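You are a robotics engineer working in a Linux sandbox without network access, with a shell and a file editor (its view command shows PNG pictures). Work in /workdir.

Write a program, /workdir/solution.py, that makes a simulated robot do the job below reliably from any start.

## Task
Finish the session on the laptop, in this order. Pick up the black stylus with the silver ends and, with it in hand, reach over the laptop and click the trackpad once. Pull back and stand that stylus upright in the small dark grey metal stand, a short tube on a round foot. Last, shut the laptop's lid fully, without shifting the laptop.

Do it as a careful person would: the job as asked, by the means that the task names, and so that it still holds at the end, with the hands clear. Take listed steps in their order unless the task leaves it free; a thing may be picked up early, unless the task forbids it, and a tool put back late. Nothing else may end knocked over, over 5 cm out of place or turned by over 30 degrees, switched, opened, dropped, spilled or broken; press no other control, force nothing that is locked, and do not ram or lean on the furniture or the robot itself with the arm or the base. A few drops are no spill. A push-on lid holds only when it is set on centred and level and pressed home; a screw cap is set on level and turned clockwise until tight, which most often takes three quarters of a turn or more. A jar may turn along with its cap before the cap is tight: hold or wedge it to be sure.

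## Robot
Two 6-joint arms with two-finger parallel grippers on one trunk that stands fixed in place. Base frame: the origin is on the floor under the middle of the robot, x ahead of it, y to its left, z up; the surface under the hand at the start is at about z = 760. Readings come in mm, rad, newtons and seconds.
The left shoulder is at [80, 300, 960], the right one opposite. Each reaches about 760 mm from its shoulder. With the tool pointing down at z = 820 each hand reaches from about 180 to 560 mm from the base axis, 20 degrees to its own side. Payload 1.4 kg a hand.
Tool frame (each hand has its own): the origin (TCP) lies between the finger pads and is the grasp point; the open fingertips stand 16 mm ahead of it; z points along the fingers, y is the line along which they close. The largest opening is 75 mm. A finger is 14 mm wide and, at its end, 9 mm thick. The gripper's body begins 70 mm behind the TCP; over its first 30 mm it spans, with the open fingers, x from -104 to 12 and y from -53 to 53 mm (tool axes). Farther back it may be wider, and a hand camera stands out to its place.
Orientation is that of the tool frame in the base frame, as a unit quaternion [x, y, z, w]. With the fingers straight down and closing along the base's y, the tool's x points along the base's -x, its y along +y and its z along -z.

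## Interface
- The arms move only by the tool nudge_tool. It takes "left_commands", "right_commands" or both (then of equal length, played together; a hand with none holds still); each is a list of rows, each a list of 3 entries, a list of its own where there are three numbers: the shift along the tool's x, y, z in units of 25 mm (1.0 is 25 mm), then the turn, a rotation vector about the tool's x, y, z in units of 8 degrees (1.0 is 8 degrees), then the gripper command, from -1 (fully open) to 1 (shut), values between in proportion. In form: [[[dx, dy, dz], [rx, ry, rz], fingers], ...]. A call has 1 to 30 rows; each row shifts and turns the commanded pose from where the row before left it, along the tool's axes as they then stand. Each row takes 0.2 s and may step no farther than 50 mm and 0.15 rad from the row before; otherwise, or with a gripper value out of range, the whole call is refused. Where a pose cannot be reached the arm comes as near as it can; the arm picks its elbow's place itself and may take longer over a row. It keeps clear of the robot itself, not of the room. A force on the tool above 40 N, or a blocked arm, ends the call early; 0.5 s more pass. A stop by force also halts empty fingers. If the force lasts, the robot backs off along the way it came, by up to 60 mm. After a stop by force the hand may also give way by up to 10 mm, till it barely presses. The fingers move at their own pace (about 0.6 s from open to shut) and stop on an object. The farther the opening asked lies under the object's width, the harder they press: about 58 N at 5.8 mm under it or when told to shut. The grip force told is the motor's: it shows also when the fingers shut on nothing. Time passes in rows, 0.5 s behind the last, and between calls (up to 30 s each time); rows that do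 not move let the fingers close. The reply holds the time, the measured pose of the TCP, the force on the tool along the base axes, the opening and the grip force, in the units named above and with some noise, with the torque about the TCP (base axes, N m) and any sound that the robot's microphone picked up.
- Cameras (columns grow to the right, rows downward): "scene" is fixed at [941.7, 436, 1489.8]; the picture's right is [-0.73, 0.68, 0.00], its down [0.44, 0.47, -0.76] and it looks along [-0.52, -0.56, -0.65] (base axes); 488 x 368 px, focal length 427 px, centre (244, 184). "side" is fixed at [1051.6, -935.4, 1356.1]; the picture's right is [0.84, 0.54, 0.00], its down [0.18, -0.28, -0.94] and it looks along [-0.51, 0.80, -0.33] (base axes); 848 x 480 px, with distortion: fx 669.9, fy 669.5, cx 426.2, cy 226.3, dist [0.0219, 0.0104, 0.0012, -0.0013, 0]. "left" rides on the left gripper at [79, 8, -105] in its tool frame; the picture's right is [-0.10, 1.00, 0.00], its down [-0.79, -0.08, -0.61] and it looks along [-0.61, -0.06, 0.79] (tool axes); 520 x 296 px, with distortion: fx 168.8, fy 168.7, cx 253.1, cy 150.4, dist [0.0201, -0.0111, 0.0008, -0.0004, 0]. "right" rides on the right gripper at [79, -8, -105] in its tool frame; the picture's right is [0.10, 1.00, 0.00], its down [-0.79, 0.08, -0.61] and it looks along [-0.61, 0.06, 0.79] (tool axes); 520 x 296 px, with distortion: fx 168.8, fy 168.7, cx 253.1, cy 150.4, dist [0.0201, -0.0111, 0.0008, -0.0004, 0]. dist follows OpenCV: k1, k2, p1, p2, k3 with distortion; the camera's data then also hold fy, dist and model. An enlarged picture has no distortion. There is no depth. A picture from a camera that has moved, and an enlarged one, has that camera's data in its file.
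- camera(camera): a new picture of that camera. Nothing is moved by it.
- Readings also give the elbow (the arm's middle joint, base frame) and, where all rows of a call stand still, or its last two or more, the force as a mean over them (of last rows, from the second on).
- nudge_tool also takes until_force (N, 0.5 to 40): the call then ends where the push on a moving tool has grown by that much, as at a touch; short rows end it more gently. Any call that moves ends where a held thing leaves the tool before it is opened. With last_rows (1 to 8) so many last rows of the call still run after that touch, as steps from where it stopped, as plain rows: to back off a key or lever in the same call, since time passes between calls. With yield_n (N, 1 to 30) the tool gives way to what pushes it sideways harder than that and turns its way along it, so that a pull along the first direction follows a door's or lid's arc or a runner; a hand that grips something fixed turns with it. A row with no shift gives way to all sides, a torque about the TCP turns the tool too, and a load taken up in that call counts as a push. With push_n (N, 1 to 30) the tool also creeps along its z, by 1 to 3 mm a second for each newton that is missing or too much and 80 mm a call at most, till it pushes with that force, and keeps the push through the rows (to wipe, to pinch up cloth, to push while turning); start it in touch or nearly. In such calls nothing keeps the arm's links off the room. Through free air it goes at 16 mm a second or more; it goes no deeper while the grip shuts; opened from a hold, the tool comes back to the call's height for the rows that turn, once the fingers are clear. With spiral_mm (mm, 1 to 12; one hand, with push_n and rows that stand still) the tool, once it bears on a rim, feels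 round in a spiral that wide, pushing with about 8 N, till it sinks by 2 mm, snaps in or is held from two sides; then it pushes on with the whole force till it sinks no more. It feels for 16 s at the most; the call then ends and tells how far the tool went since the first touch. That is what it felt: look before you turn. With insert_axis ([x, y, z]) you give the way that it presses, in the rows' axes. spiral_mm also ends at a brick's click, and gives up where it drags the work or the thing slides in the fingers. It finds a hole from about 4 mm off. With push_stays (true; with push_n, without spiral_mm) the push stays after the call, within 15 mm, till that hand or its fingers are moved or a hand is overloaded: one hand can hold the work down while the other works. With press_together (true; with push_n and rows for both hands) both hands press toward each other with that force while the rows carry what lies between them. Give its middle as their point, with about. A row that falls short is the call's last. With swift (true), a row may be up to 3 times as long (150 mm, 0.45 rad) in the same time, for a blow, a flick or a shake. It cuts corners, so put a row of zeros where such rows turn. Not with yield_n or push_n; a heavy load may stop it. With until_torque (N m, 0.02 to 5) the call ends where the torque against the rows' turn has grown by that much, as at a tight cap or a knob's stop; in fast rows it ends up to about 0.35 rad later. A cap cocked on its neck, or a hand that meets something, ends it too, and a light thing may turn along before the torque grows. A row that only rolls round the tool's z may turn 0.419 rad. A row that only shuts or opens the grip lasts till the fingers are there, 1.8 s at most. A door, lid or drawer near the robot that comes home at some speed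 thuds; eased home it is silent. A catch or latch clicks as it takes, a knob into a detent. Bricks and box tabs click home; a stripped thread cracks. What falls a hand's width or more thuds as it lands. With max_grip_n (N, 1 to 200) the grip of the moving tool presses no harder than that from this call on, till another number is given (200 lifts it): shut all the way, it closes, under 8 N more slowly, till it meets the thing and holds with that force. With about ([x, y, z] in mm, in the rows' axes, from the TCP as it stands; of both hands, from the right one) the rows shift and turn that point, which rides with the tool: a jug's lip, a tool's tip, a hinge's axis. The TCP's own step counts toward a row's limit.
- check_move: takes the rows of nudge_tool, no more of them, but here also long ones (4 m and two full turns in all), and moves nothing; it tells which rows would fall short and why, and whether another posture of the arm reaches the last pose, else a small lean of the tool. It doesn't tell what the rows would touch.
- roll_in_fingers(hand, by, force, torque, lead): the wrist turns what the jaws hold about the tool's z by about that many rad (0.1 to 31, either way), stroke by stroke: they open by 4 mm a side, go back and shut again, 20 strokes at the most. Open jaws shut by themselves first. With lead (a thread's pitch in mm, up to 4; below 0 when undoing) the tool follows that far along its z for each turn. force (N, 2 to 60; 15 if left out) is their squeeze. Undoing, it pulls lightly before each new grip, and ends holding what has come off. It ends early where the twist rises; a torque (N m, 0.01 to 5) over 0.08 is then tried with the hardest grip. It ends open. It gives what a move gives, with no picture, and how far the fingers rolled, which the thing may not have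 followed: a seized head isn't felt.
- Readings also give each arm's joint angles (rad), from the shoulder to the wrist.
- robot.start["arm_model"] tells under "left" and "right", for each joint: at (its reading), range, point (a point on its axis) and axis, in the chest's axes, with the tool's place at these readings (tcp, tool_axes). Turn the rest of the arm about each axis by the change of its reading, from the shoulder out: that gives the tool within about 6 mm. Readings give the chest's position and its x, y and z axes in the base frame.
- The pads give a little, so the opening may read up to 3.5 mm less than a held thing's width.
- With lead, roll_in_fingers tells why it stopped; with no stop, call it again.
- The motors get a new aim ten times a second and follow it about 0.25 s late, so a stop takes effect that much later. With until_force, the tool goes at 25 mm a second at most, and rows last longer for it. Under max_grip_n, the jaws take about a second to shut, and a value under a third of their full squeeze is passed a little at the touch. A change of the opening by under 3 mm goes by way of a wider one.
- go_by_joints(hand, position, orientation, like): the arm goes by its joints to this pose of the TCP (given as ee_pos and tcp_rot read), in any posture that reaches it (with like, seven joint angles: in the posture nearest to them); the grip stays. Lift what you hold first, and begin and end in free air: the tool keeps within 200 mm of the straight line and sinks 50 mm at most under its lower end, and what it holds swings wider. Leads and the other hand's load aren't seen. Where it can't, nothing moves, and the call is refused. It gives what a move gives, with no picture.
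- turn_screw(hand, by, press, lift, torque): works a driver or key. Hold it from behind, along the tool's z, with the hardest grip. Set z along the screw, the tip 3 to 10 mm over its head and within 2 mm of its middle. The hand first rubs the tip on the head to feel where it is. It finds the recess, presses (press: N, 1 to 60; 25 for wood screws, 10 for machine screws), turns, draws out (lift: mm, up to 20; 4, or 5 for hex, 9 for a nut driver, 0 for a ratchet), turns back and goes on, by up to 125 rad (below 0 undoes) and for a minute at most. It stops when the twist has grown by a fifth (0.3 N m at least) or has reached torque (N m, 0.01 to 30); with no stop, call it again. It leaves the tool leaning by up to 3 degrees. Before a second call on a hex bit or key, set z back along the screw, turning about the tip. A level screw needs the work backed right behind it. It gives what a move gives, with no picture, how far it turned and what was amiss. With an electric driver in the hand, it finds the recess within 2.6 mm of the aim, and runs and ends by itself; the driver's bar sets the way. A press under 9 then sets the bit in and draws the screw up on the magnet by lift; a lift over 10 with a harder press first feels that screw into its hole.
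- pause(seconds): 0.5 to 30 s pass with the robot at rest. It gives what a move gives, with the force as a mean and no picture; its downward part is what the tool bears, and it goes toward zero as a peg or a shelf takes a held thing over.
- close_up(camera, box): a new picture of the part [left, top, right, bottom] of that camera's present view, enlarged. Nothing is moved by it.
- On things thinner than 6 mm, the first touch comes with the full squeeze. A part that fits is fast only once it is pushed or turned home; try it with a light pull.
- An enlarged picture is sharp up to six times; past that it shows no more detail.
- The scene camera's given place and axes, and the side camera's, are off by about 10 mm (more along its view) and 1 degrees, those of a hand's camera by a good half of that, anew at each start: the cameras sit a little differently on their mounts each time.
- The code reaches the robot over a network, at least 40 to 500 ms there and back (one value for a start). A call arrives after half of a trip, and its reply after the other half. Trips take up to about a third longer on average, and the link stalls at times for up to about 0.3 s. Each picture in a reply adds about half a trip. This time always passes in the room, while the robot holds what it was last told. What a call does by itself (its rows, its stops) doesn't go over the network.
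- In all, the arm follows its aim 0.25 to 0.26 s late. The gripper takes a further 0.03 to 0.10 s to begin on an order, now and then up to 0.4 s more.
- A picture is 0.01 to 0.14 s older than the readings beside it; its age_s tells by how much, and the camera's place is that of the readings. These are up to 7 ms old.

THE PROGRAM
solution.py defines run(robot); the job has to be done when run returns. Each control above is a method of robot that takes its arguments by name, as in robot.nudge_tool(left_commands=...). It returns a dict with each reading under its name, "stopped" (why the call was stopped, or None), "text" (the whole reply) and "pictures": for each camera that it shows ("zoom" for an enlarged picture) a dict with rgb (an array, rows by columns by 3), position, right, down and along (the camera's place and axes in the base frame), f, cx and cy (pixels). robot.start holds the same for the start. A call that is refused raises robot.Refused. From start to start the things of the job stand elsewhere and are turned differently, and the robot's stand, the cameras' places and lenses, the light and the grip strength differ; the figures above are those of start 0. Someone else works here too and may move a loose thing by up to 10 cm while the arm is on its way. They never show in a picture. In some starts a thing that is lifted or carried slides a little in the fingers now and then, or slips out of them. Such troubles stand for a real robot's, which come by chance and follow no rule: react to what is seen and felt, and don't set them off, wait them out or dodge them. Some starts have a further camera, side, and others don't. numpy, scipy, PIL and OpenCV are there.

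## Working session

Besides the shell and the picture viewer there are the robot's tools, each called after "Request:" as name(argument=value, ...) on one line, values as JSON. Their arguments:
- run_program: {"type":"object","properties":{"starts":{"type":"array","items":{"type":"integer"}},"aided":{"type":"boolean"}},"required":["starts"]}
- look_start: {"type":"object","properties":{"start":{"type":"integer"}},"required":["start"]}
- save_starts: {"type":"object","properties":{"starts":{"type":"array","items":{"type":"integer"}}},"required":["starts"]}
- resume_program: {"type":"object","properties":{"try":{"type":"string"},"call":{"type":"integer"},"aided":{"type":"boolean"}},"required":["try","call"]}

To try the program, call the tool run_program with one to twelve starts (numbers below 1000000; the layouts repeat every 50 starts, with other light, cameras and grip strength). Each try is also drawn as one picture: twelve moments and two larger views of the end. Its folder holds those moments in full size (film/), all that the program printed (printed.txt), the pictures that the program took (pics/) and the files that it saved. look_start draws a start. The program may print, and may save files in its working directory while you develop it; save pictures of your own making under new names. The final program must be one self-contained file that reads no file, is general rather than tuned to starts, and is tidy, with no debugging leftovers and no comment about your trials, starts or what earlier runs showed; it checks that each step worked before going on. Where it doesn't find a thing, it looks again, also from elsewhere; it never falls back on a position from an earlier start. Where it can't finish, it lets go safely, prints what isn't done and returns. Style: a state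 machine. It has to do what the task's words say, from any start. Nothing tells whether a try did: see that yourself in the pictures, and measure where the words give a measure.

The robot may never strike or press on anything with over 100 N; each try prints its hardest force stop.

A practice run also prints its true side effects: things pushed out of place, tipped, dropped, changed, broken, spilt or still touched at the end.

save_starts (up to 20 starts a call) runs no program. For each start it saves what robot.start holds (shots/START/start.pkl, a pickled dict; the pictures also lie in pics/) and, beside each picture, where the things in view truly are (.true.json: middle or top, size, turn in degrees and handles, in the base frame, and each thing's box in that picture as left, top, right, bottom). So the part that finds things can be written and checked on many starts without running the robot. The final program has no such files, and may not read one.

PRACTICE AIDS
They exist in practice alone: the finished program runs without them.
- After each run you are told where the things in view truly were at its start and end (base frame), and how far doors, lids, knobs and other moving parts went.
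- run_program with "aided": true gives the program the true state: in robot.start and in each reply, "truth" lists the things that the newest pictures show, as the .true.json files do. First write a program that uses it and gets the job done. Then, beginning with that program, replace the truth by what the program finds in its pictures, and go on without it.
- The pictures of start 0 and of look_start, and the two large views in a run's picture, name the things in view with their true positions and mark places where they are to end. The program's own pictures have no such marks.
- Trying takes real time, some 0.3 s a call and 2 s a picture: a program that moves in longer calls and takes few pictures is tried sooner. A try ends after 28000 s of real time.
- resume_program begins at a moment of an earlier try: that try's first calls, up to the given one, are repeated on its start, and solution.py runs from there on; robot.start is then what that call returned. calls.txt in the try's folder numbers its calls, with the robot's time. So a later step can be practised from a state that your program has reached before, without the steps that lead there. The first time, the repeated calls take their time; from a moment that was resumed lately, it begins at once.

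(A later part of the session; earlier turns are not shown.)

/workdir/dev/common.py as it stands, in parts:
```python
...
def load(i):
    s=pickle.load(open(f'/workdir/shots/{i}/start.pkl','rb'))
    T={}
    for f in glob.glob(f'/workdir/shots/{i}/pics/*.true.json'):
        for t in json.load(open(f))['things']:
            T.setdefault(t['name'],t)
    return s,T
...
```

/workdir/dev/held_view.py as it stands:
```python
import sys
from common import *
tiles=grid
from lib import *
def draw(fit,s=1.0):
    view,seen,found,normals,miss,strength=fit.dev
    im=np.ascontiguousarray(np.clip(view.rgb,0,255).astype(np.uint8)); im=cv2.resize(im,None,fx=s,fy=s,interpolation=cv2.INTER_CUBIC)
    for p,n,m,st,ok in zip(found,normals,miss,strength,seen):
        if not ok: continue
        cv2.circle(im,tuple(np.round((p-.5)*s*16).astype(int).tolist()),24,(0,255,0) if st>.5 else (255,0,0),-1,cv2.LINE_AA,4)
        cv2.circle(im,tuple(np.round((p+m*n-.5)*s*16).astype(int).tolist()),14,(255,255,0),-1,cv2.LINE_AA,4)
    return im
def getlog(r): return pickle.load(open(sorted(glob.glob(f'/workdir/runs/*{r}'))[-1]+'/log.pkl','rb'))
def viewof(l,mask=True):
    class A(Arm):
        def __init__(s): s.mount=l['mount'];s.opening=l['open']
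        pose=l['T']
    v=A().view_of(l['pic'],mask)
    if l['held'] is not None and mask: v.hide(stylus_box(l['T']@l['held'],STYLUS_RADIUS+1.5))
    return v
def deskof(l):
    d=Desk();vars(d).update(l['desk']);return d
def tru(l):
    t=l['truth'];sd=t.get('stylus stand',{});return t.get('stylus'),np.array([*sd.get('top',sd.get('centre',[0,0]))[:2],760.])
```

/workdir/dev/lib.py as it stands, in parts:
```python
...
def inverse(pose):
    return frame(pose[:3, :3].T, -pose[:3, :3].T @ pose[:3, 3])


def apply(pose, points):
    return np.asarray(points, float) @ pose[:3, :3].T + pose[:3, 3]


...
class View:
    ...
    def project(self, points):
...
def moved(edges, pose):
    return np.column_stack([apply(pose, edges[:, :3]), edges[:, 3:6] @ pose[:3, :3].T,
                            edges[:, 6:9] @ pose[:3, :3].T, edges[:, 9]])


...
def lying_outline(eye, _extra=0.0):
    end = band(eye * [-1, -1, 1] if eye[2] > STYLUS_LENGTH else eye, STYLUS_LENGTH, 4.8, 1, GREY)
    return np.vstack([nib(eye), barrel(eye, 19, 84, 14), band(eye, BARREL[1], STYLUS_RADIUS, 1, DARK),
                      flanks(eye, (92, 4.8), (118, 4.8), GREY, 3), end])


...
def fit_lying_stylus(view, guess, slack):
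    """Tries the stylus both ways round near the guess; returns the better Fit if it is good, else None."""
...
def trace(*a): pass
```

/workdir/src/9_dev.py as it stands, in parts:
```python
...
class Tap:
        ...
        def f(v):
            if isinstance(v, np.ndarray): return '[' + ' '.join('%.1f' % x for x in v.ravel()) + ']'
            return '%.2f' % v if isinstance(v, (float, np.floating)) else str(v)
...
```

View /workdir/out/a.png

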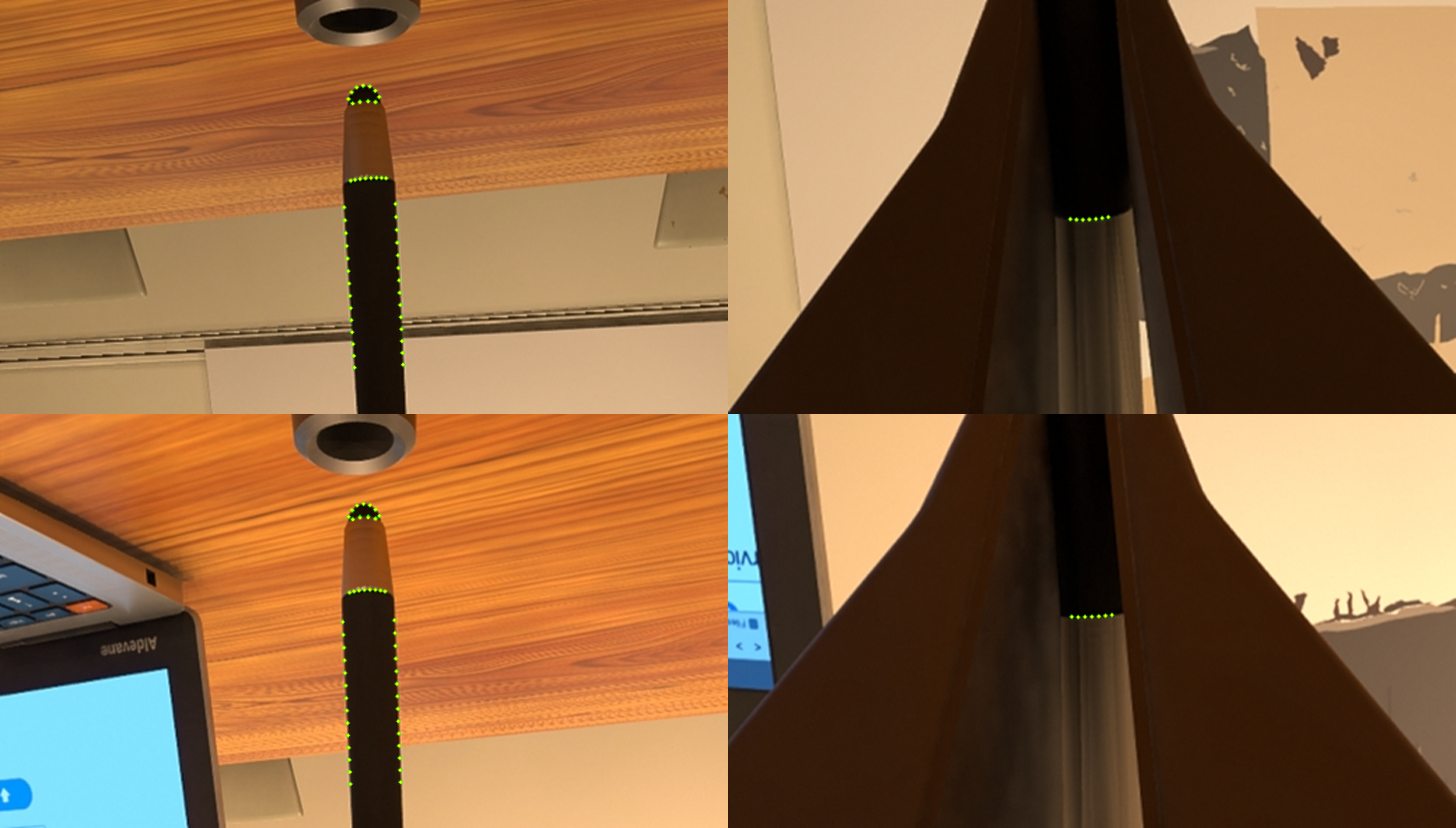

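```bash
cd /workdir/dev && python3 - <<'EOF'
from held_view import *
import json
for i in (0,5,14):
    t=json.load(open(f'/workdir/shots/{i}/pics/000_scene.true.json'))['things']
    print([(x['name'],x.get('size'),x.get('centre'),x.get('handles')) for x in t if 'stylus' in x['name']])
# free the marks along the axis in the search close-ups (long range, side on)
import lib
np.set_printoptions(precision=2,suppress=True,linewidth=200)
for r in sorted(glob.glob('/workdir/runs/01[45]*')+glob.glob('/workdir/runs/021*'))[::2]:
    L=pickle.load(open(r+'/log.pkl','rb'))
    idx=[int(l.split()[1][1:]) for l in open(r+'/trace.txt') if l.split()[2]=='stylus' and 'None' not in l]
    l=L[idx[-1]];v=viewof(l);f=fit_lying_stylus(v,l['desk']['stylus'],10)
    if not f: continue
    _,seen,found,normals,miss,st=f.dev
    e=moved(lying_outline(apply(inverse(f.pose),v.eye)),f.pose)
    # mm per px along the outward direction
    k=np.sum((v.project(e[:,:3]+e[:,6:9])-v.project(e[:,:3]))*normals,1);d=-miss/k
    g=lambda a,b:np.median(d[a:b][(seen&(st>.4))[a:b]]) if (seen&(st>.4))[a:b].any() else np.nan
    print(r[-11:],'f%.0f'%v.focal[0],'tip %.2f nib %.2f ring %.2f band %.2f end %.2f radius %.2f'%(-g(2,5),3.5+g(7,11),15.2-g(11,19),89.6+g(47,53),122+g(59,65),4.75+(g(19,33)+g(33,47))/2))
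EOF
```

```text
[('stylus', [122.0, 14.0, 9.0], [434.0, 238.0, 765.0], None), ('stylus stand', [19.0, 19.0], None, None)]
[('stylus', [122.0, 14.0, 9.0], [443.0, 322.0, 765.0], None), ('stylus stand', [19.0, 19.0], None, None), ('stylus stand', [48.0, 48.0, 50.0], [551.0, 308.0, 785.0], None)]
[('stylus', [122.0, 14.0, 9.0], [280.0, 237.0, 765.0], None), ('stylus stand', [19.0, 19.0], None, None)]
014_start18 f250 tip -0.02 nib 3.21 ring 15.30 band 88.88 end 122.08 radius 4.72
014_start31 f264 tip -0.01 nib 3.05 ring 15.30 band 88.55 end 122.03 radius 4.64
/014_start5 f282 tip -0.03 nib 3.29 ring 15.28 band 89.55 end nan radius 4.81
015_start10 f270 tip -0.12 nib 3.44 ring 15.46 band 89.23 end 122.14 radius 4.75
015_start13 f242 tip -0.01 nib 3.19 ring 15.28 band 89.58 end nan radius 4.79
015_start15 f284 tip -0.02 nib 3.08 ring 15.26 band 88.59 end 122.06 radius 4.63
/015_start8 f279 tip -0.04 nib 3.30 ring 15.31 band 89.55 end nan radius 4.80
021_start13 f243 tip 0.01 nib 3.13 ring 15.29 band 89.54 end nan radius 4.81
021_start15 f284 tip -0.02 nib 3.08 ring 15.26 band 88.58 end 122.05 radius 4.64
```

```bash
cd /workdir; ls; wc -l src/*
```

```text
__pycache__
build.sh
dev
out
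pics
runs
shots
solution.py
src
start0
sum.sh
tr.sh
   93 src/1_geometry.py
  203 src/2_vision.py
  235 src/3_things.py
  218 src/4_arm.py
  180 src/5_plan.py
  436 src/6_job.py
   80 src/9_dev.py
 1445 total
```

```bash
cd /workdir; cat src/1_geometry.py src/2_vision.py
```

```text
"""Clicks the laptop's trackpad with the stylus, stands the stylus in its stand and shuts the lid.

The left hand works the stylus and the right hand the lid. The arms' readings are only roughly
true, so each thing is measured in the working hand's own camera just before it is touched, by
fitting its known outline to the edges in the picture. Lengths are in mm, angles in rad, and a
pose is a 4 x 4 matrix in the base frame.
"""
import itertools
from collections import Counter

import cv2
import numpy as np
from scipy.ndimage import gaussian_filter1d, minimum_filter1d
from scipy.optimize import least_squares
from scipy.spatial.transform import Rotation

TABLE = 760.0
UP = np.array([0.0, 0.0, 1.0])
DEGREE = np.pi / 180


# ---------------------------------------------------------------- geometry

def unit(vector):
    return vector / np.linalg.norm(vector, axis=-1, keepdims=True)


def heading(yaw):
    return np.array([np.cos(yaw), np.sin(yaw), 0.0])


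def yaw_of(vector):
    return np.arctan2(vector[1], vector[0])


def angle_between(a, b):
    return np.arccos(np.clip(unit(a) @ unit(b), -1, 1))


def rotation(vector):
    return cv2.Rodrigues(np.array(vector, float))[0]


def turn_of(matrix):
    return Rotation.from_matrix(matrix).as_rotvec()


def turn_onto(a, b):
    """The smallest rotation that takes direction a to direction b."""
    return rotation(unit(np.cross(a, b) + 1e-12) * angle_between(a, b))


def frame(axes, origin):
    pose = np.eye(4)
    pose[:3, :3], pose[:3, 3] = axes, origin
    return pose


def inverse(pose):
    return frame(pose[:3, :3].T, -pose[:3, :3].T @ pose[:3, 3])


def apply(pose, points):
    return np.asarray(points, float) @ pose[:3, :3].T + pose[:3, 3]


def shifted(pose, shift):
    return frame(pose[:3, :3], pose[:3, 3] + shift)


def about(point, turn):
    return frame(turn, point - turn @ point)


def on_table(x, y, yaw=0.0):
    return frame(rotation(yaw * UP), [x, y, TABLE])


def pointing(yaw, pitch):
    """Tool axes with the fingers heading along yaw, pitched down, and the camera underneath."""
    z = np.cos(pitch) * heading(yaw) - np.sin(pitch) * UP
    y = np.cross(UP, heading(yaw))
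    return np.column_stack([np.cross(y, z), y, z])


def corners(xs, ys, zs):
    return np.array(list(itertools.product(xs, ys, zs)), float)


def grid(xs, ys, step, height):
    return corners(np.arange(*xs, step), np.arange(*ys, step), [height])


# ---------------------------------------------------------------- pictures

DARK, BRIGHT, GREY, BLUE = range(4)


class View:
    """A picture and the pose of the camera that took it."""

    def __init__(self, picture, pose=None):
        self.rgb = np.asarray(picture["rgb"], np.float32)
        self.size = np.array(self.rgb.shape[1::-1])
        self.focal = np.array([picture["f"], picture.get("fy", picture["f"])], float)
        self.centre = np.array([picture["cx"], picture["cy"]], float)
        self.dist = np.array(picture.get("dist", np.zeros(5)), float)
        self.pose = camera_pose(picture) if pose is None else pose
        self.hidden = np.zeros(self.rgb.shape[:2], np.float32)
        red, green, blue = np.moveaxis(self.rgb, 2, 0)
        light = np.sqrt(0.6 * red + 0.4 * green + 20)
        warmth = (red - blue) / (red + blue + 30)
        # One channel for each kind of edge; each rises from the thing's inside outward.
        self.channels = np.dstack([light / 8, -light / 8, 2 * warmth, -blue / 150])

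    @property
    def eye(self):
        return self.pose[:3, 3]

    def project(self, points):
        local = apply(inverse(self.pose), points)
        xy = local[..., :2] / np.maximum(local[..., 2:], 1.0)
        x, y = xy[..., 0], xy[..., 1]
        k1, k2, p1, p2, _ = self.dist
        r2 = np.minimum(x * x + y * y, 3.5)
        gain = 1 + k1 * r2 + k2 * r2 * r2
        bent = np.stack([x * gain + 2 * p1 * x * y + p2 * (r2 + 2 * x * x),
                         y * gain + 2 * p2 * x * y + p1 * (r2 + 2 * y * y)], -1)
        return np.clip(bent * self.focal + self.centre, -2e4, 2e4)

    def scale(self, points):
        """Pixels per millimetre at these points."""
        return self.focal[0] / np.maximum((points - self.eye) @ self.pose[:3, 2], 20.0)

    def sample(self, image, pixels, outside=0.0):
        flat = pixels.reshape(-1, 2).astype(np.float32) - 0.5
        table = np.pad(flat, ((0, -len(flat) % 512), (0, 0))).reshape(-1, 512, 2)
        values = cv2.remap(image, table, None, cv2.INTER_LINEAR,
                           borderMode=cv2.BORDER_CONSTANT, borderValue=(outside,) * 4)
        return values.reshape(-1, *image.shape[2:])[:len(flat)].reshape(pixels.shape[:-1] + image.shape[2:])

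    def shows(self, pixels):
        return self.sample(self.hidden, pixels, 1.0) < 0.01

    def hide(self, points):
        """Marks the convex body with these corners as standing in the way."""
        hull = cv2.convexHull(np.round(self.project(points)).astype(np.int32))
        cv2.fillConvexPoly(self.hidden, hull, 1.0)


def camera_pose(picture):
    axes = np.column_stack([picture["right"], picture["down"], picture["along"]])
    return frame(Rotation.from_matrix(axes).as_matrix(), picture["position"])


def segment(start, end, outward, kind, count):
    """Edge samples along a line: rows of point, tangent, outward direction and kind."""
    start, end = np.array(start, float), np.array(end, float)
    points = start + np.outer((np.arange(count) + 0.5) / count, end - start)
    return np.hstack([points, np.tile([*unit(end - start), *outward, kind], (count, 1))])


def arc(height, radius, angles, kind):
    """Edge samples on a circle round the z axis."""
    radial = np.column_stack([np.cos(angles), np.sin(angles), 0 * angles])
    return np.column_stack([radius * radial + height * UP, np.cross(UP, radial), radial, np.full(len(angles), kind)])


def flanks(eye, low, high, kind, count):
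    """The two outlines, seen from eye, of a cone between two (height, radius) rings."""
    slope = (high[1] - low[1]) / (high[0] - low[0])
    spread = np.arccos(np.clip((low[1] + slope * (eye[2] - low[0])) / np.hypot(*eye[:2]), -1, 1))
    sides = [heading(np.arctan2(eye[1], eye[0]) + sign * spread) for sign in (1, -1)]
    return np.vstack([segment(low[1] * side + low[0] * UP, high[1] * side + high[0] * UP, side, kind, count)
                      for side in sides])


def moved(edges, pose):
    return np.column_stack([apply(pose, edges[:, :3]), edges[:, 3:6] @ pose[:3, :3].T,
                            edges[:, 6:9] @ pose[:3, :3].T, edges[:, 9]])


def search_edges(view, edges, reach):
    """Looks across each edge sample, reach mm either way, for the step in the picture.

    Returns which samples are in view, the pixels found, their normals and scales, and the steps' strengths.
    """
    points, kinds = edges[:, :3], edges[:, 9].astype(int)
    pixels = view.project(points)
    along = unit(view.project(points + 0.1 * edges[:, 3:6]) - pixels + 1e-9)
    normals = along[:, ::-1] * [1, -1]
    outward = view.project(points + 0.1 * edges[:, 6:9]) - pixels
    normals *= np.where(np.sum(outward * normals, 1) < 0, -1, 1)[:, None]
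    scale = view.scale(points)
    span = np.clip(reach * scale, 1.5, 70.0)
    steps = np.arange(-int(span.max()) - 4, int(span.max()) + 4.1, 0.5)
    lines = pixels[:, None] + steps[:, None] * normals[:, None]
    profile = sum(view.sample(view.channels, lines + k * along[:, None]) for k in (-1.5, 0, 1.5)) / 3
    rise = 6 * gaussian_filter1d(profile[np.arange(len(points)), :, kinds], 2.0, axis=1, order=1)
    clear = minimum_filter1d(view.shows(lines).astype(np.uint8), 13, axis=1) > 0
    off = np.abs(steps) / span[:, None]
    best = np.argmax(np.where(clear & (off <= 1), rise * (1 - 0.4 * off ** 2), -9), axis=1)
    best = np.clip(best, 1, len(steps) - 2)
    before, peak, after = (rise[np.arange(len(points)), best + k] for k in (-1, 0, 1))
    shift = np.clip(0.5 * (after - before) / np.maximum(2 * peak - before - after, 1e-6), -1, 1)
    found = pixels + (steps[best] + 0.5 * shift)[:, None] * normals
    seen = clear[:, len(steps) // 2]
    return seen, found, normals, scale, seen * np.clip(peak / 0.2 - 0.2, 0, 1)


class Fit:
    """Fits a thing's pose, and perhaps one more number, to the edges that a view shows.

    outline(eye, extra) gives the thing's edge samples in its own frame. spread is how far the
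    first guess may be off: shifts along the thing's axes, turns about them at the point pivot,
    then the extra number. Each round seeks the edges within the next of reaches. seen is the
    share of the samples that are in view, support the share of those that lie on an edge.
    also lists further close-ups from the same place.
    """

    def __init__(self, view, outline, pose, spread, reaches, extra=0.0, pivot=(0.0, 0.0, 0.0), also=()):
        views, spread = [view, *also], np.array(spread, float)
        state = np.zeros(len(spread))

        def placed(x):
            return pose @ shifted(about(np.array(pivot), rotation(x[3:6])), x[:3]), extra + x[6:].sum()

        def edges(x):
            where, number = placed(x)
            return moved(outline(eye, number), where)

        def misses(x):
            points = edges(x)[:, :3]
            return np.sum((np.vstack([each.project(points) for each in views]) - found) * normals, 1)

        for reach in reaches:
            eye = apply(inverse(placed(state)[0]), view.eye)
            searches = [search_edges(each, edges(state), reach) for each in views]
            seen, found, normals, scale, strength = (np.concatenate(part) for part in zip(*searches))
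            miss = misses(state)
            slopes = np.column_stack([(misses(state + 1e-3 * spread * axis) - miss) / 1e-3
                                      for axis in np.eye(len(spread))])
            step = np.zeros(len(spread))
            for width in (0.8, 0.5, 0.3, 0.25):
                tolerance = np.maximum(width * reach * scale, 0.7)
                weight = strength / (1 + ((miss + slopes @ step) / tolerance) ** 2) ** 2 / (2 * tolerance) ** 2
                step = -np.linalg.solve(slopes.T @ (weight[:, None] * slopes) + np.eye(len(spread)),
                                        slopes.T @ (weight * miss) + state / spread)
            state = state + step * spread
        agrees = strength * (np.abs(misses(state)) < np.maximum(1.2, 0.3 * scale))
        self.pose, self.extra = placed(state)
        self.seen = seen.reshape(len(views), -1).any(0).mean()
        self.support = agrees.sum() / max(seen.sum(), 1)
        self.dev = (view, seen, found, normals, misses(state), strength)  # DEV

    def good(self, support, seen):
        return self.support >= support and self.seen >= seen


def contrast(view, edges, shifts, gap, cap=0.5, share=0.5):
    """How well edge samples lie on steps in the picture, up to 1, when moved by each of the shifts.

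    A step counts up to cap, and the samples lose if less than share of them is in view.
    """
    points, outward, kinds = edges[:, :3] + np.array(shifts)[..., None, :], edges[:, 6:9], edges[:, 9]
    outer, inner = view.project(points + gap * outward), view.project(points - gap * outward)
    rise = view.sample(view.channels, outer) - view.sample(view.channels, inner)
    rise = np.clip(rise[..., np.arange(len(kinds)), kinds.astype(int)], -0.25, cap) / cap
    shown = view.shows(outer) & view.shows(inner)
    return np.sum(rise * shown, -1) / np.maximum(shown.sum(-1), share * len(kinds))


def slide_onto(view, outline, pose, radius, turns=(0.0,), gap=1.2):
    """Slides and turns an outline across the picture to where it best covers the edges."""
    edges = moved(outline(apply(inverse(pose), view.eye), 0.0), pose)
    middle = edges[:, :3].mean(0)
    sight = unit(middle - view.eye)
    across = unit(np.cross(sight, view.pose[:3, 1]))
    shifts = grid((-radius, radius), (-radius, radius), gap, 0) @ [across, np.cross(sight, across), sight]
    options = []
    for turn in turns:
        spin = about(middle, rotation(turn * sight))
        score = contrast(view, moved(edges, spin), shifts, gap)
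        options.append((score.max(), shifted(spin @ pose, shifts[score.argmax()])))
    return max(options, key=lambda option: option[0])[1]


def best_apart(places, scores, floor, apart, count):
    """Indices of the best scores above floor whose places lie apart from each other."""
    scores, chosen = scores.copy(), []
    while len(chosen) < count and scores.size and scores.max() > floor:
        chosen.append(scores.argmax())
        scores[np.linalg.norm(places - places[chosen[-1]], axis=1) < apart] = -np.inf
    return chosen
```

```bash
cd /workdir; cat src/3_things.py
```

```text
# ---------------------------------------------------------------- the things

# Laptop frame: origin on the table under the hinge's middle, x toward the back.
# Lid frame: origin on the hinge, the lid reaches along -x, z points out of its back.
DECK_FRONT, DECK_SLOPE, LAPTOP_HALF_WIDTH = -223.6, 0.029, 163.6
LID_LENGTH, LID_BACK, LID_OPEN = 224.0, 11.5, 96 * DEGREE
# Stylus frame: origin at the tip, z toward the cap.
STYLUS_LENGTH, STYLUS_RADIUS, BARREL = 122.0, 4.75, (15.2, 89.6)
# Stand frame: origin under the middle of the foot, z up.
STAND_HEIGHT, STAND_FLOOR, FOOT_RADIUS = 50.0, 8.0, 24.0
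# Outline of an open finger as the hand's camera sees it, in the tool frame: from, to, outward.
FINGER_EDGES = np.array([((3.7, 40.5, 14.6), (3.6, 45.1, -10.3), (0, 1, 0)),
                         ((3.4, 38.2, 16.2), (3.4, 40.4, 17.2), (0, 0, 1)),
                         ((3.1, 37.6, 16.2), (-6.6, 37.6, 16.1), (0, -1, 0)),
                         ((-8.7, 37.6, 14.5), (-19.9, 37.6, 2.0), (0, -1, 0))])


def deck(x, y):
    return np.array([x, y, 13.5 + DECK_SLOPE * x])


TRACKPAD = deck(-171.0, 0.0)


def lid_frame(opened):
    return frame(rotation([0, opened - DECK_SLOPE, 0]), [0, 0, 9.0])


def laptop_outline(_eye, opened):
    """The keyboard's, the deck's and the lit screen's borders."""
    base = [segment(deck(-122.5, -130), deck(-122.5, 130), (-1, 0, 0), DARK, 16),
            segment(deck(-14.8, -115), deck(-14.8, 115), (1, 0, 0), DARK, 10),
            segment(deck(DECK_FRONT, -150), deck(DECK_FRONT, 150), (-1, 0, 0), GREY, 14)]
    screen = [segment((-24.9, -140, 6.4), (-24.9, 140, 6.4), (1, 0, 0), BLUE, 16),
              segment((-203.6, -140, 6.4), (-203.6, 140, 6.4), (-1, 0, 0), BLUE, 16)]
    for side in (1, -1):
        rim = side * LAPTOP_HALF_WIDTH
        base += [segment(deck(-120, side * 138), deck(-30, side * 138), (0, side, 0), DARK, 7),
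                 segment(deck(-205, rim), deck(-30, rim), (0, side, 0), GREY, 10)]
        screen += [segment((-30, side * 143.7, 6.4), (-190, side * 143.7, 6.4), (0, side, 0), BLUE, 12)]
    return np.vstack(base + [moved(np.vstack(screen), lid_frame(opened))])


def lid_outline(_eye, opened):
    """The rim of the lid, for when it is nearly shut."""
    rim = [segment((-LID_LENGTH, -140, 6), (-LID_LENGTH, 140, 6), (-1, 0, 0), GREY, 16),
           segment((0, -140, 9), (0, 140, 9), (1, 0, 0), GREY, 10)]
    rim += [segment((-205, side * LAPTOP_HALF_WIDTH, 6), (-20, side * LAPTOP_HALF_WIDTH, 6), (0, side, 0), GREY, 10)
            for side in (1, -1)]
    return moved(np.vstack(rim), lid_frame(opened))


def stand_outline(eye, _extra=0.0):
    def angles(first, last, count):
        return yaw_of(eye) + np.linspace(first, last, count) * DEGREE

    # From low down, the ridge round the mouth hides the bore's near rim and the tube's far rim.
    low = eye[2] - STAND_HEIGHT < 0.7 * np.hypot(*eye[:2])
    ridge, bore, tube = (STAND_HEIGHT, 8.46), (48.6, 6.64), (48.6, 10.37)
    return np.vstack([
        flanks(eye, (22.0, 11.69), (47.0, 10.37), DARK, 12),
        arc(*bore, angles(110, 250, 10), DARK),
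        arc(*ridge, angles(-32, 32, 6), DARK) if low else arc(*bore, angles(-70, 70, 6), DARK),
        arc(*tube, angles(-70, 70, 8), BRIGHT),
        arc(*(ridge if low else tube), angles(120, 240, 6), GREY),
        arc(0.0, FOOT_RADIUS, angles(-80, 80, 12), DARK),
        arc(5.0, FOOT_RADIUS, np.r_[angles(95, 130, 4), angles(-130, -95, 4)], GREY)])


def band(eye, height, radius, outward, kind, count=6, width=40):
    """The near part of a ring round the stylus, where its colour changes."""
    edges = arc(height, radius, yaw_of(eye) + np.linspace(-width, width, count) * DEGREE, kind)
    edges[:, 6:9] = outward * UP
    return edges


def barrel(eye, low, high, count):
    return flanks(eye, (low, STYLUS_RADIUS), (high, STYLUS_RADIUS), DARK, count)


def nib(eye):
    """The rubber tip, and the borders of the silver cone behind it."""
    sight = unit(eye - 3.0 * UP)
    side = unit(np.cross(UP, sight))
    angles = np.linspace(-70, 70, 7)[:, None] * DEGREE
    outward = np.cos(angles) * np.cross(side, sight) + np.sin(angles) * side
    dome = np.column_stack([3.0 * (UP + outward), np.cross(sight, outward), outward, np.full(7, DARK)])
    return np.vstack([dome, band(eye, 3.5, 3.0, 1, DARK, 4), band(eye, BARREL[0], STYLUS_RADIUS, -1, DARK, 8)])


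def lying_outline(eye, _extra=0.0):
    end = band(eye * [-1, -1, 1] if eye[2] > STYLUS_LENGTH else eye, STYLUS_LENGTH, 4.8, 1, GREY)
    return np.vstack([nib(eye), barrel(eye, 19, 84, 14), band(eye, BARREL[1], STYLUS_RADIUS, 1, DARK),
                      flanks(eye, (92, 4.8), (118, 4.8), GREY, 3), end])


def held_outline(eye, bleed):
    """The front part of the stylus, and the barrel's far end that shows between the fingers.

    Blur makes black things look thinner, by bleed mm a side.
    """
    edges = np.vstack([nib(eye), barrel(eye, 18, 48, 14), band(eye, BARREL[1], STYLUS_RADIUS, 1, DARK, 7, 25)])
    edges[:, :3] -= bleed * edges[:, 6:9]
    return edges


def standing_outline(eye, _extra=0.0):
    return np.vstack([barrel(eye, 50, 84, 12), band(eye, BARREL[1], STYLUS_RADIUS, 1, DARK)])


def fingers_outline(_eye, _extra=0.0):
    return np.vstack([segment(*(edge * [1, side, 1]), DARK, 6) for edge in FINGER_EDGES for side in (1, -1)])


def lying_stylus(middle, yaw):
    """The stylus's pose with its cap toward yaw."""
    z = heading(yaw)
    return frame(np.column_stack([UP, np.cross(z, UP), z]), middle - z * STYLUS_LENGTH / 2)


def middle_of(stylus):
    return apply(stylus, UP * STYLUS_LENGTH / 2)


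def levelled_stand(stand):
    """The upright stand that has its mouth where this one has."""
    return frame(np.eye(3), apply(stand, STAND_HEIGHT * UP) - STAND_HEIGHT * UP)


def find_laptop(view):
    """Searches the table for the blue keys and screen; returns a good Fit or None."""
    red, _, blue = np.moveaxis(view.rgb, 2, 0)
    keys, screen = (cv2.GaussianBlur(mask.astype(np.float32), (0, 0), 3)
                    for mask in ((blue > red) & (blue < 130), (blue > red + 45) & (blue >= 130)))
    key_points = np.array([deck(x, y) for x in (-110, -70, -30) for y in (-120, -60, 0, 60, 120)])
    screen_points = apply(lid_frame(LID_OPEN), corners((-185, -115, -40), (-125, -60, 0, 60, 125), [6]))
    places = grid((400, 900), (-450, 350), 12, TABLE)
    options = []
    for yaw in np.arange(-40, 41, 10) * DEGREE:
        turn = rotation(yaw * UP)
        score = sum(view.sample(mask, view.project(places[:, None] + points @ turn.T)).mean(1)
                    for mask, points in ((keys, key_points), (screen, screen_points)))
        options.append((score.max(), frame(turn, places[score.argmax()])))
    for score, guess in sorted(options, key=lambda option: -option[0])[:3]:
        if score > 0.4:
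            rough = Fit(view, laptop_outline, guess, [40, 40, 25, 0.08, 0.08, 0.15], (45, 30, 20, 12),
                        LID_OPEN, deck(-80, 0))
            fit = fit_laptop(view, rough.pose, LID_OPEN, 0.2, (16, 10, 6, 3))
            if fit:
                return fit
    return None


def fit_laptop(view, guess, opened, swing, reaches=(20, 14, 9, 5, 3, 2)):
    fit = Fit(view, laptop_outline, guess, [15, 15, 15, 0.04, 0.04, 0.04, swing], reaches, opened, deck(-80, 0))
    return fit if fit.good(0.7, 0.35) else None


def stylus_guesses(view, places):
    """Poses of dark bars on these places that have a lighter, grey stretch at either end."""
    def probe(points):
        return view.sample(view.channels, view.project(points))

    places = places[view.shows(view.project(places))] + STYLUS_RADIUS * UP
    if not len(places):
        return []
    ring = np.array([13 * heading(yaw) for yaw in np.arange(8) * np.pi / 4])
    darker = np.median(probe(places[:, None] + ring)[..., DARK], axis=1) - probe(places)[:, DARK]
    places = places[np.argsort(-darker)[:1200]]
    template = corners((-50, -38, -23, -8, 7, 22, 36, 45, 54), (0, -11, 11), [0])
    yaws = np.arange(0, 360, 5) * DEGREE
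    scores = []
    for yaw in yaws:
        seen = probe(places[:, None] + template @ rotation(yaw * UP).T).reshape(len(places), 9, 3, 4)
        step = seen[:, :, 1:].min(2) - seen[:, :, 0]
        dark = np.clip(step[:, 1:6, DARK], -0.3, 0.5).mean(1)
        grey = np.clip(step[:, [0, 6, 7, 8], GREY], -0.1, 0.3).mean(1)
        light = seen[:, :, 0, DARK]
        lighter = np.clip(light[:, [0, 6, 7, 8]] - light[:, 1:6].mean(1, keepdims=True), -0.2, 0.4).mean(1)
        scores.append(dark + np.minimum(0.5 * (grey + lighter), dark))
    scores = np.array(scores)
    chosen = best_apart(places, scores.max(0), 0.3, 40, 3)
    return [lying_stylus(places[i], yaws[scores[:, i].argmax()]) for i in chosen]


def stylus_marks(view, stylus):
    """How clearly the rubber tip, the barrel's two ends and its flanks show at this pose."""
    eye = apply(inverse(stylus), view.eye)
    marks = [(nib(eye)[:11], 1.5), (band(eye, BARREL[0], STYLUS_RADIUS, -1, DARK), 2.5),
             (band(eye, BARREL[1], STYLUS_RADIUS, 1, DARK), 2.5), (barrel(eye, 19, 78, 10), 4.0)]
    return [contrast(view, moved(edges, stylus), np.zeros(3), gap, cap=0.3) for edges, gap in marks]


def fit_lying_stylus(view, guess, slack):
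    """Tries the stylus both ways round near the guess; returns the better Fit if it is good, else None."""
    middle, turns = UP * STYLUS_LENGTH / 2, np.arange(-6, 7, 3) * DEGREE
    fits = [Fit(view, lying_outline, slide_onto(view, lying_outline, pose, slack, turns, 1.8),
                [10, 10, 10, 0.1, 0.06, 1e-4], (6, 4, 3, 2, 1.2, 0.8), pivot=middle)
            for pose in (guess, guess @ about(middle, rotation([np.pi, 0, 0])))]
    fit = max(fits, key=lambda fit: fit.support + np.mean(stylus_marks(view, fit.pose)))
    trace(None, "ways", *[f.support + np.mean(stylus_marks(view, f.pose)) for f in fits], fit.seen, *stylus_marks(view, fit.pose))  # DEV
    return fit if fit.good(0.42, 0.6) and min(stylus_marks(view, fit.pose)[1:]) > 0.45 else None


def stand_guesses(view, places):
    """Poses on these places at which the stand's outline matches best."""
    places = places[view.shows(view.project(places + 35 * UP))]
    scores = np.zeros(len(places))
    # Places that lie near each other show the stand from about the same side.
    _, patches = np.unique(places // 60, axis=0, return_inverse=True)
    for patch in np.unique(patches):
        members = patches.ravel() == patch
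        edges = stand_outline(view.eye - places[members].mean(0))
        scores[members] = contrast(view, edges, places[members], gap=3.0, cap=0.15, share=0.8)
    return [on_table(*places[i, :2]) for i in best_apart(places, scores, 0.5, 30, 3)]


def fit_stand(view, guess, slack, lean=0.03):
    pose = slide_onto(view, stand_outline, guess, slack)
    fit = Fit(view, stand_outline, pose, [8, 8, 8, lean, lean, 1e-4], (3, 2, 1.5, 1, 0.7), pivot=UP * STAND_HEIGHT)
    return fit if fit.good(0.62, 0.5) else None


def stands_in(view, stand):
    """Whether the view shows the stylus upright in the stand and down on its floor."""
    holder = fit_stand(view, stand, 18)
    if holder is None:
        return False
    guess = slide_onto(view, standing_outline, shifted(holder.pose, STAND_FLOOR * UP), 6)
    fit = Fit(view, standing_outline, guess, [2, 2, 5, 0.07, 0.07, 1e-4], (4, 3, 2, 1.2, 0.8), pivot=40 * UP)
    tip, cap = apply(inverse(holder.pose) @ fit.pose, [0 * UP, STYLUS_LENGTH * UP])
    trace(None, "standing", fit.support, fit.seen, tip, cap)  # DEV
    return fit.good(0.6, 0.6) and np.linalg.norm(tip - STAND_FLOOR * UP) < 12 and angle_between(cap - tip, UP) < 0.25
```

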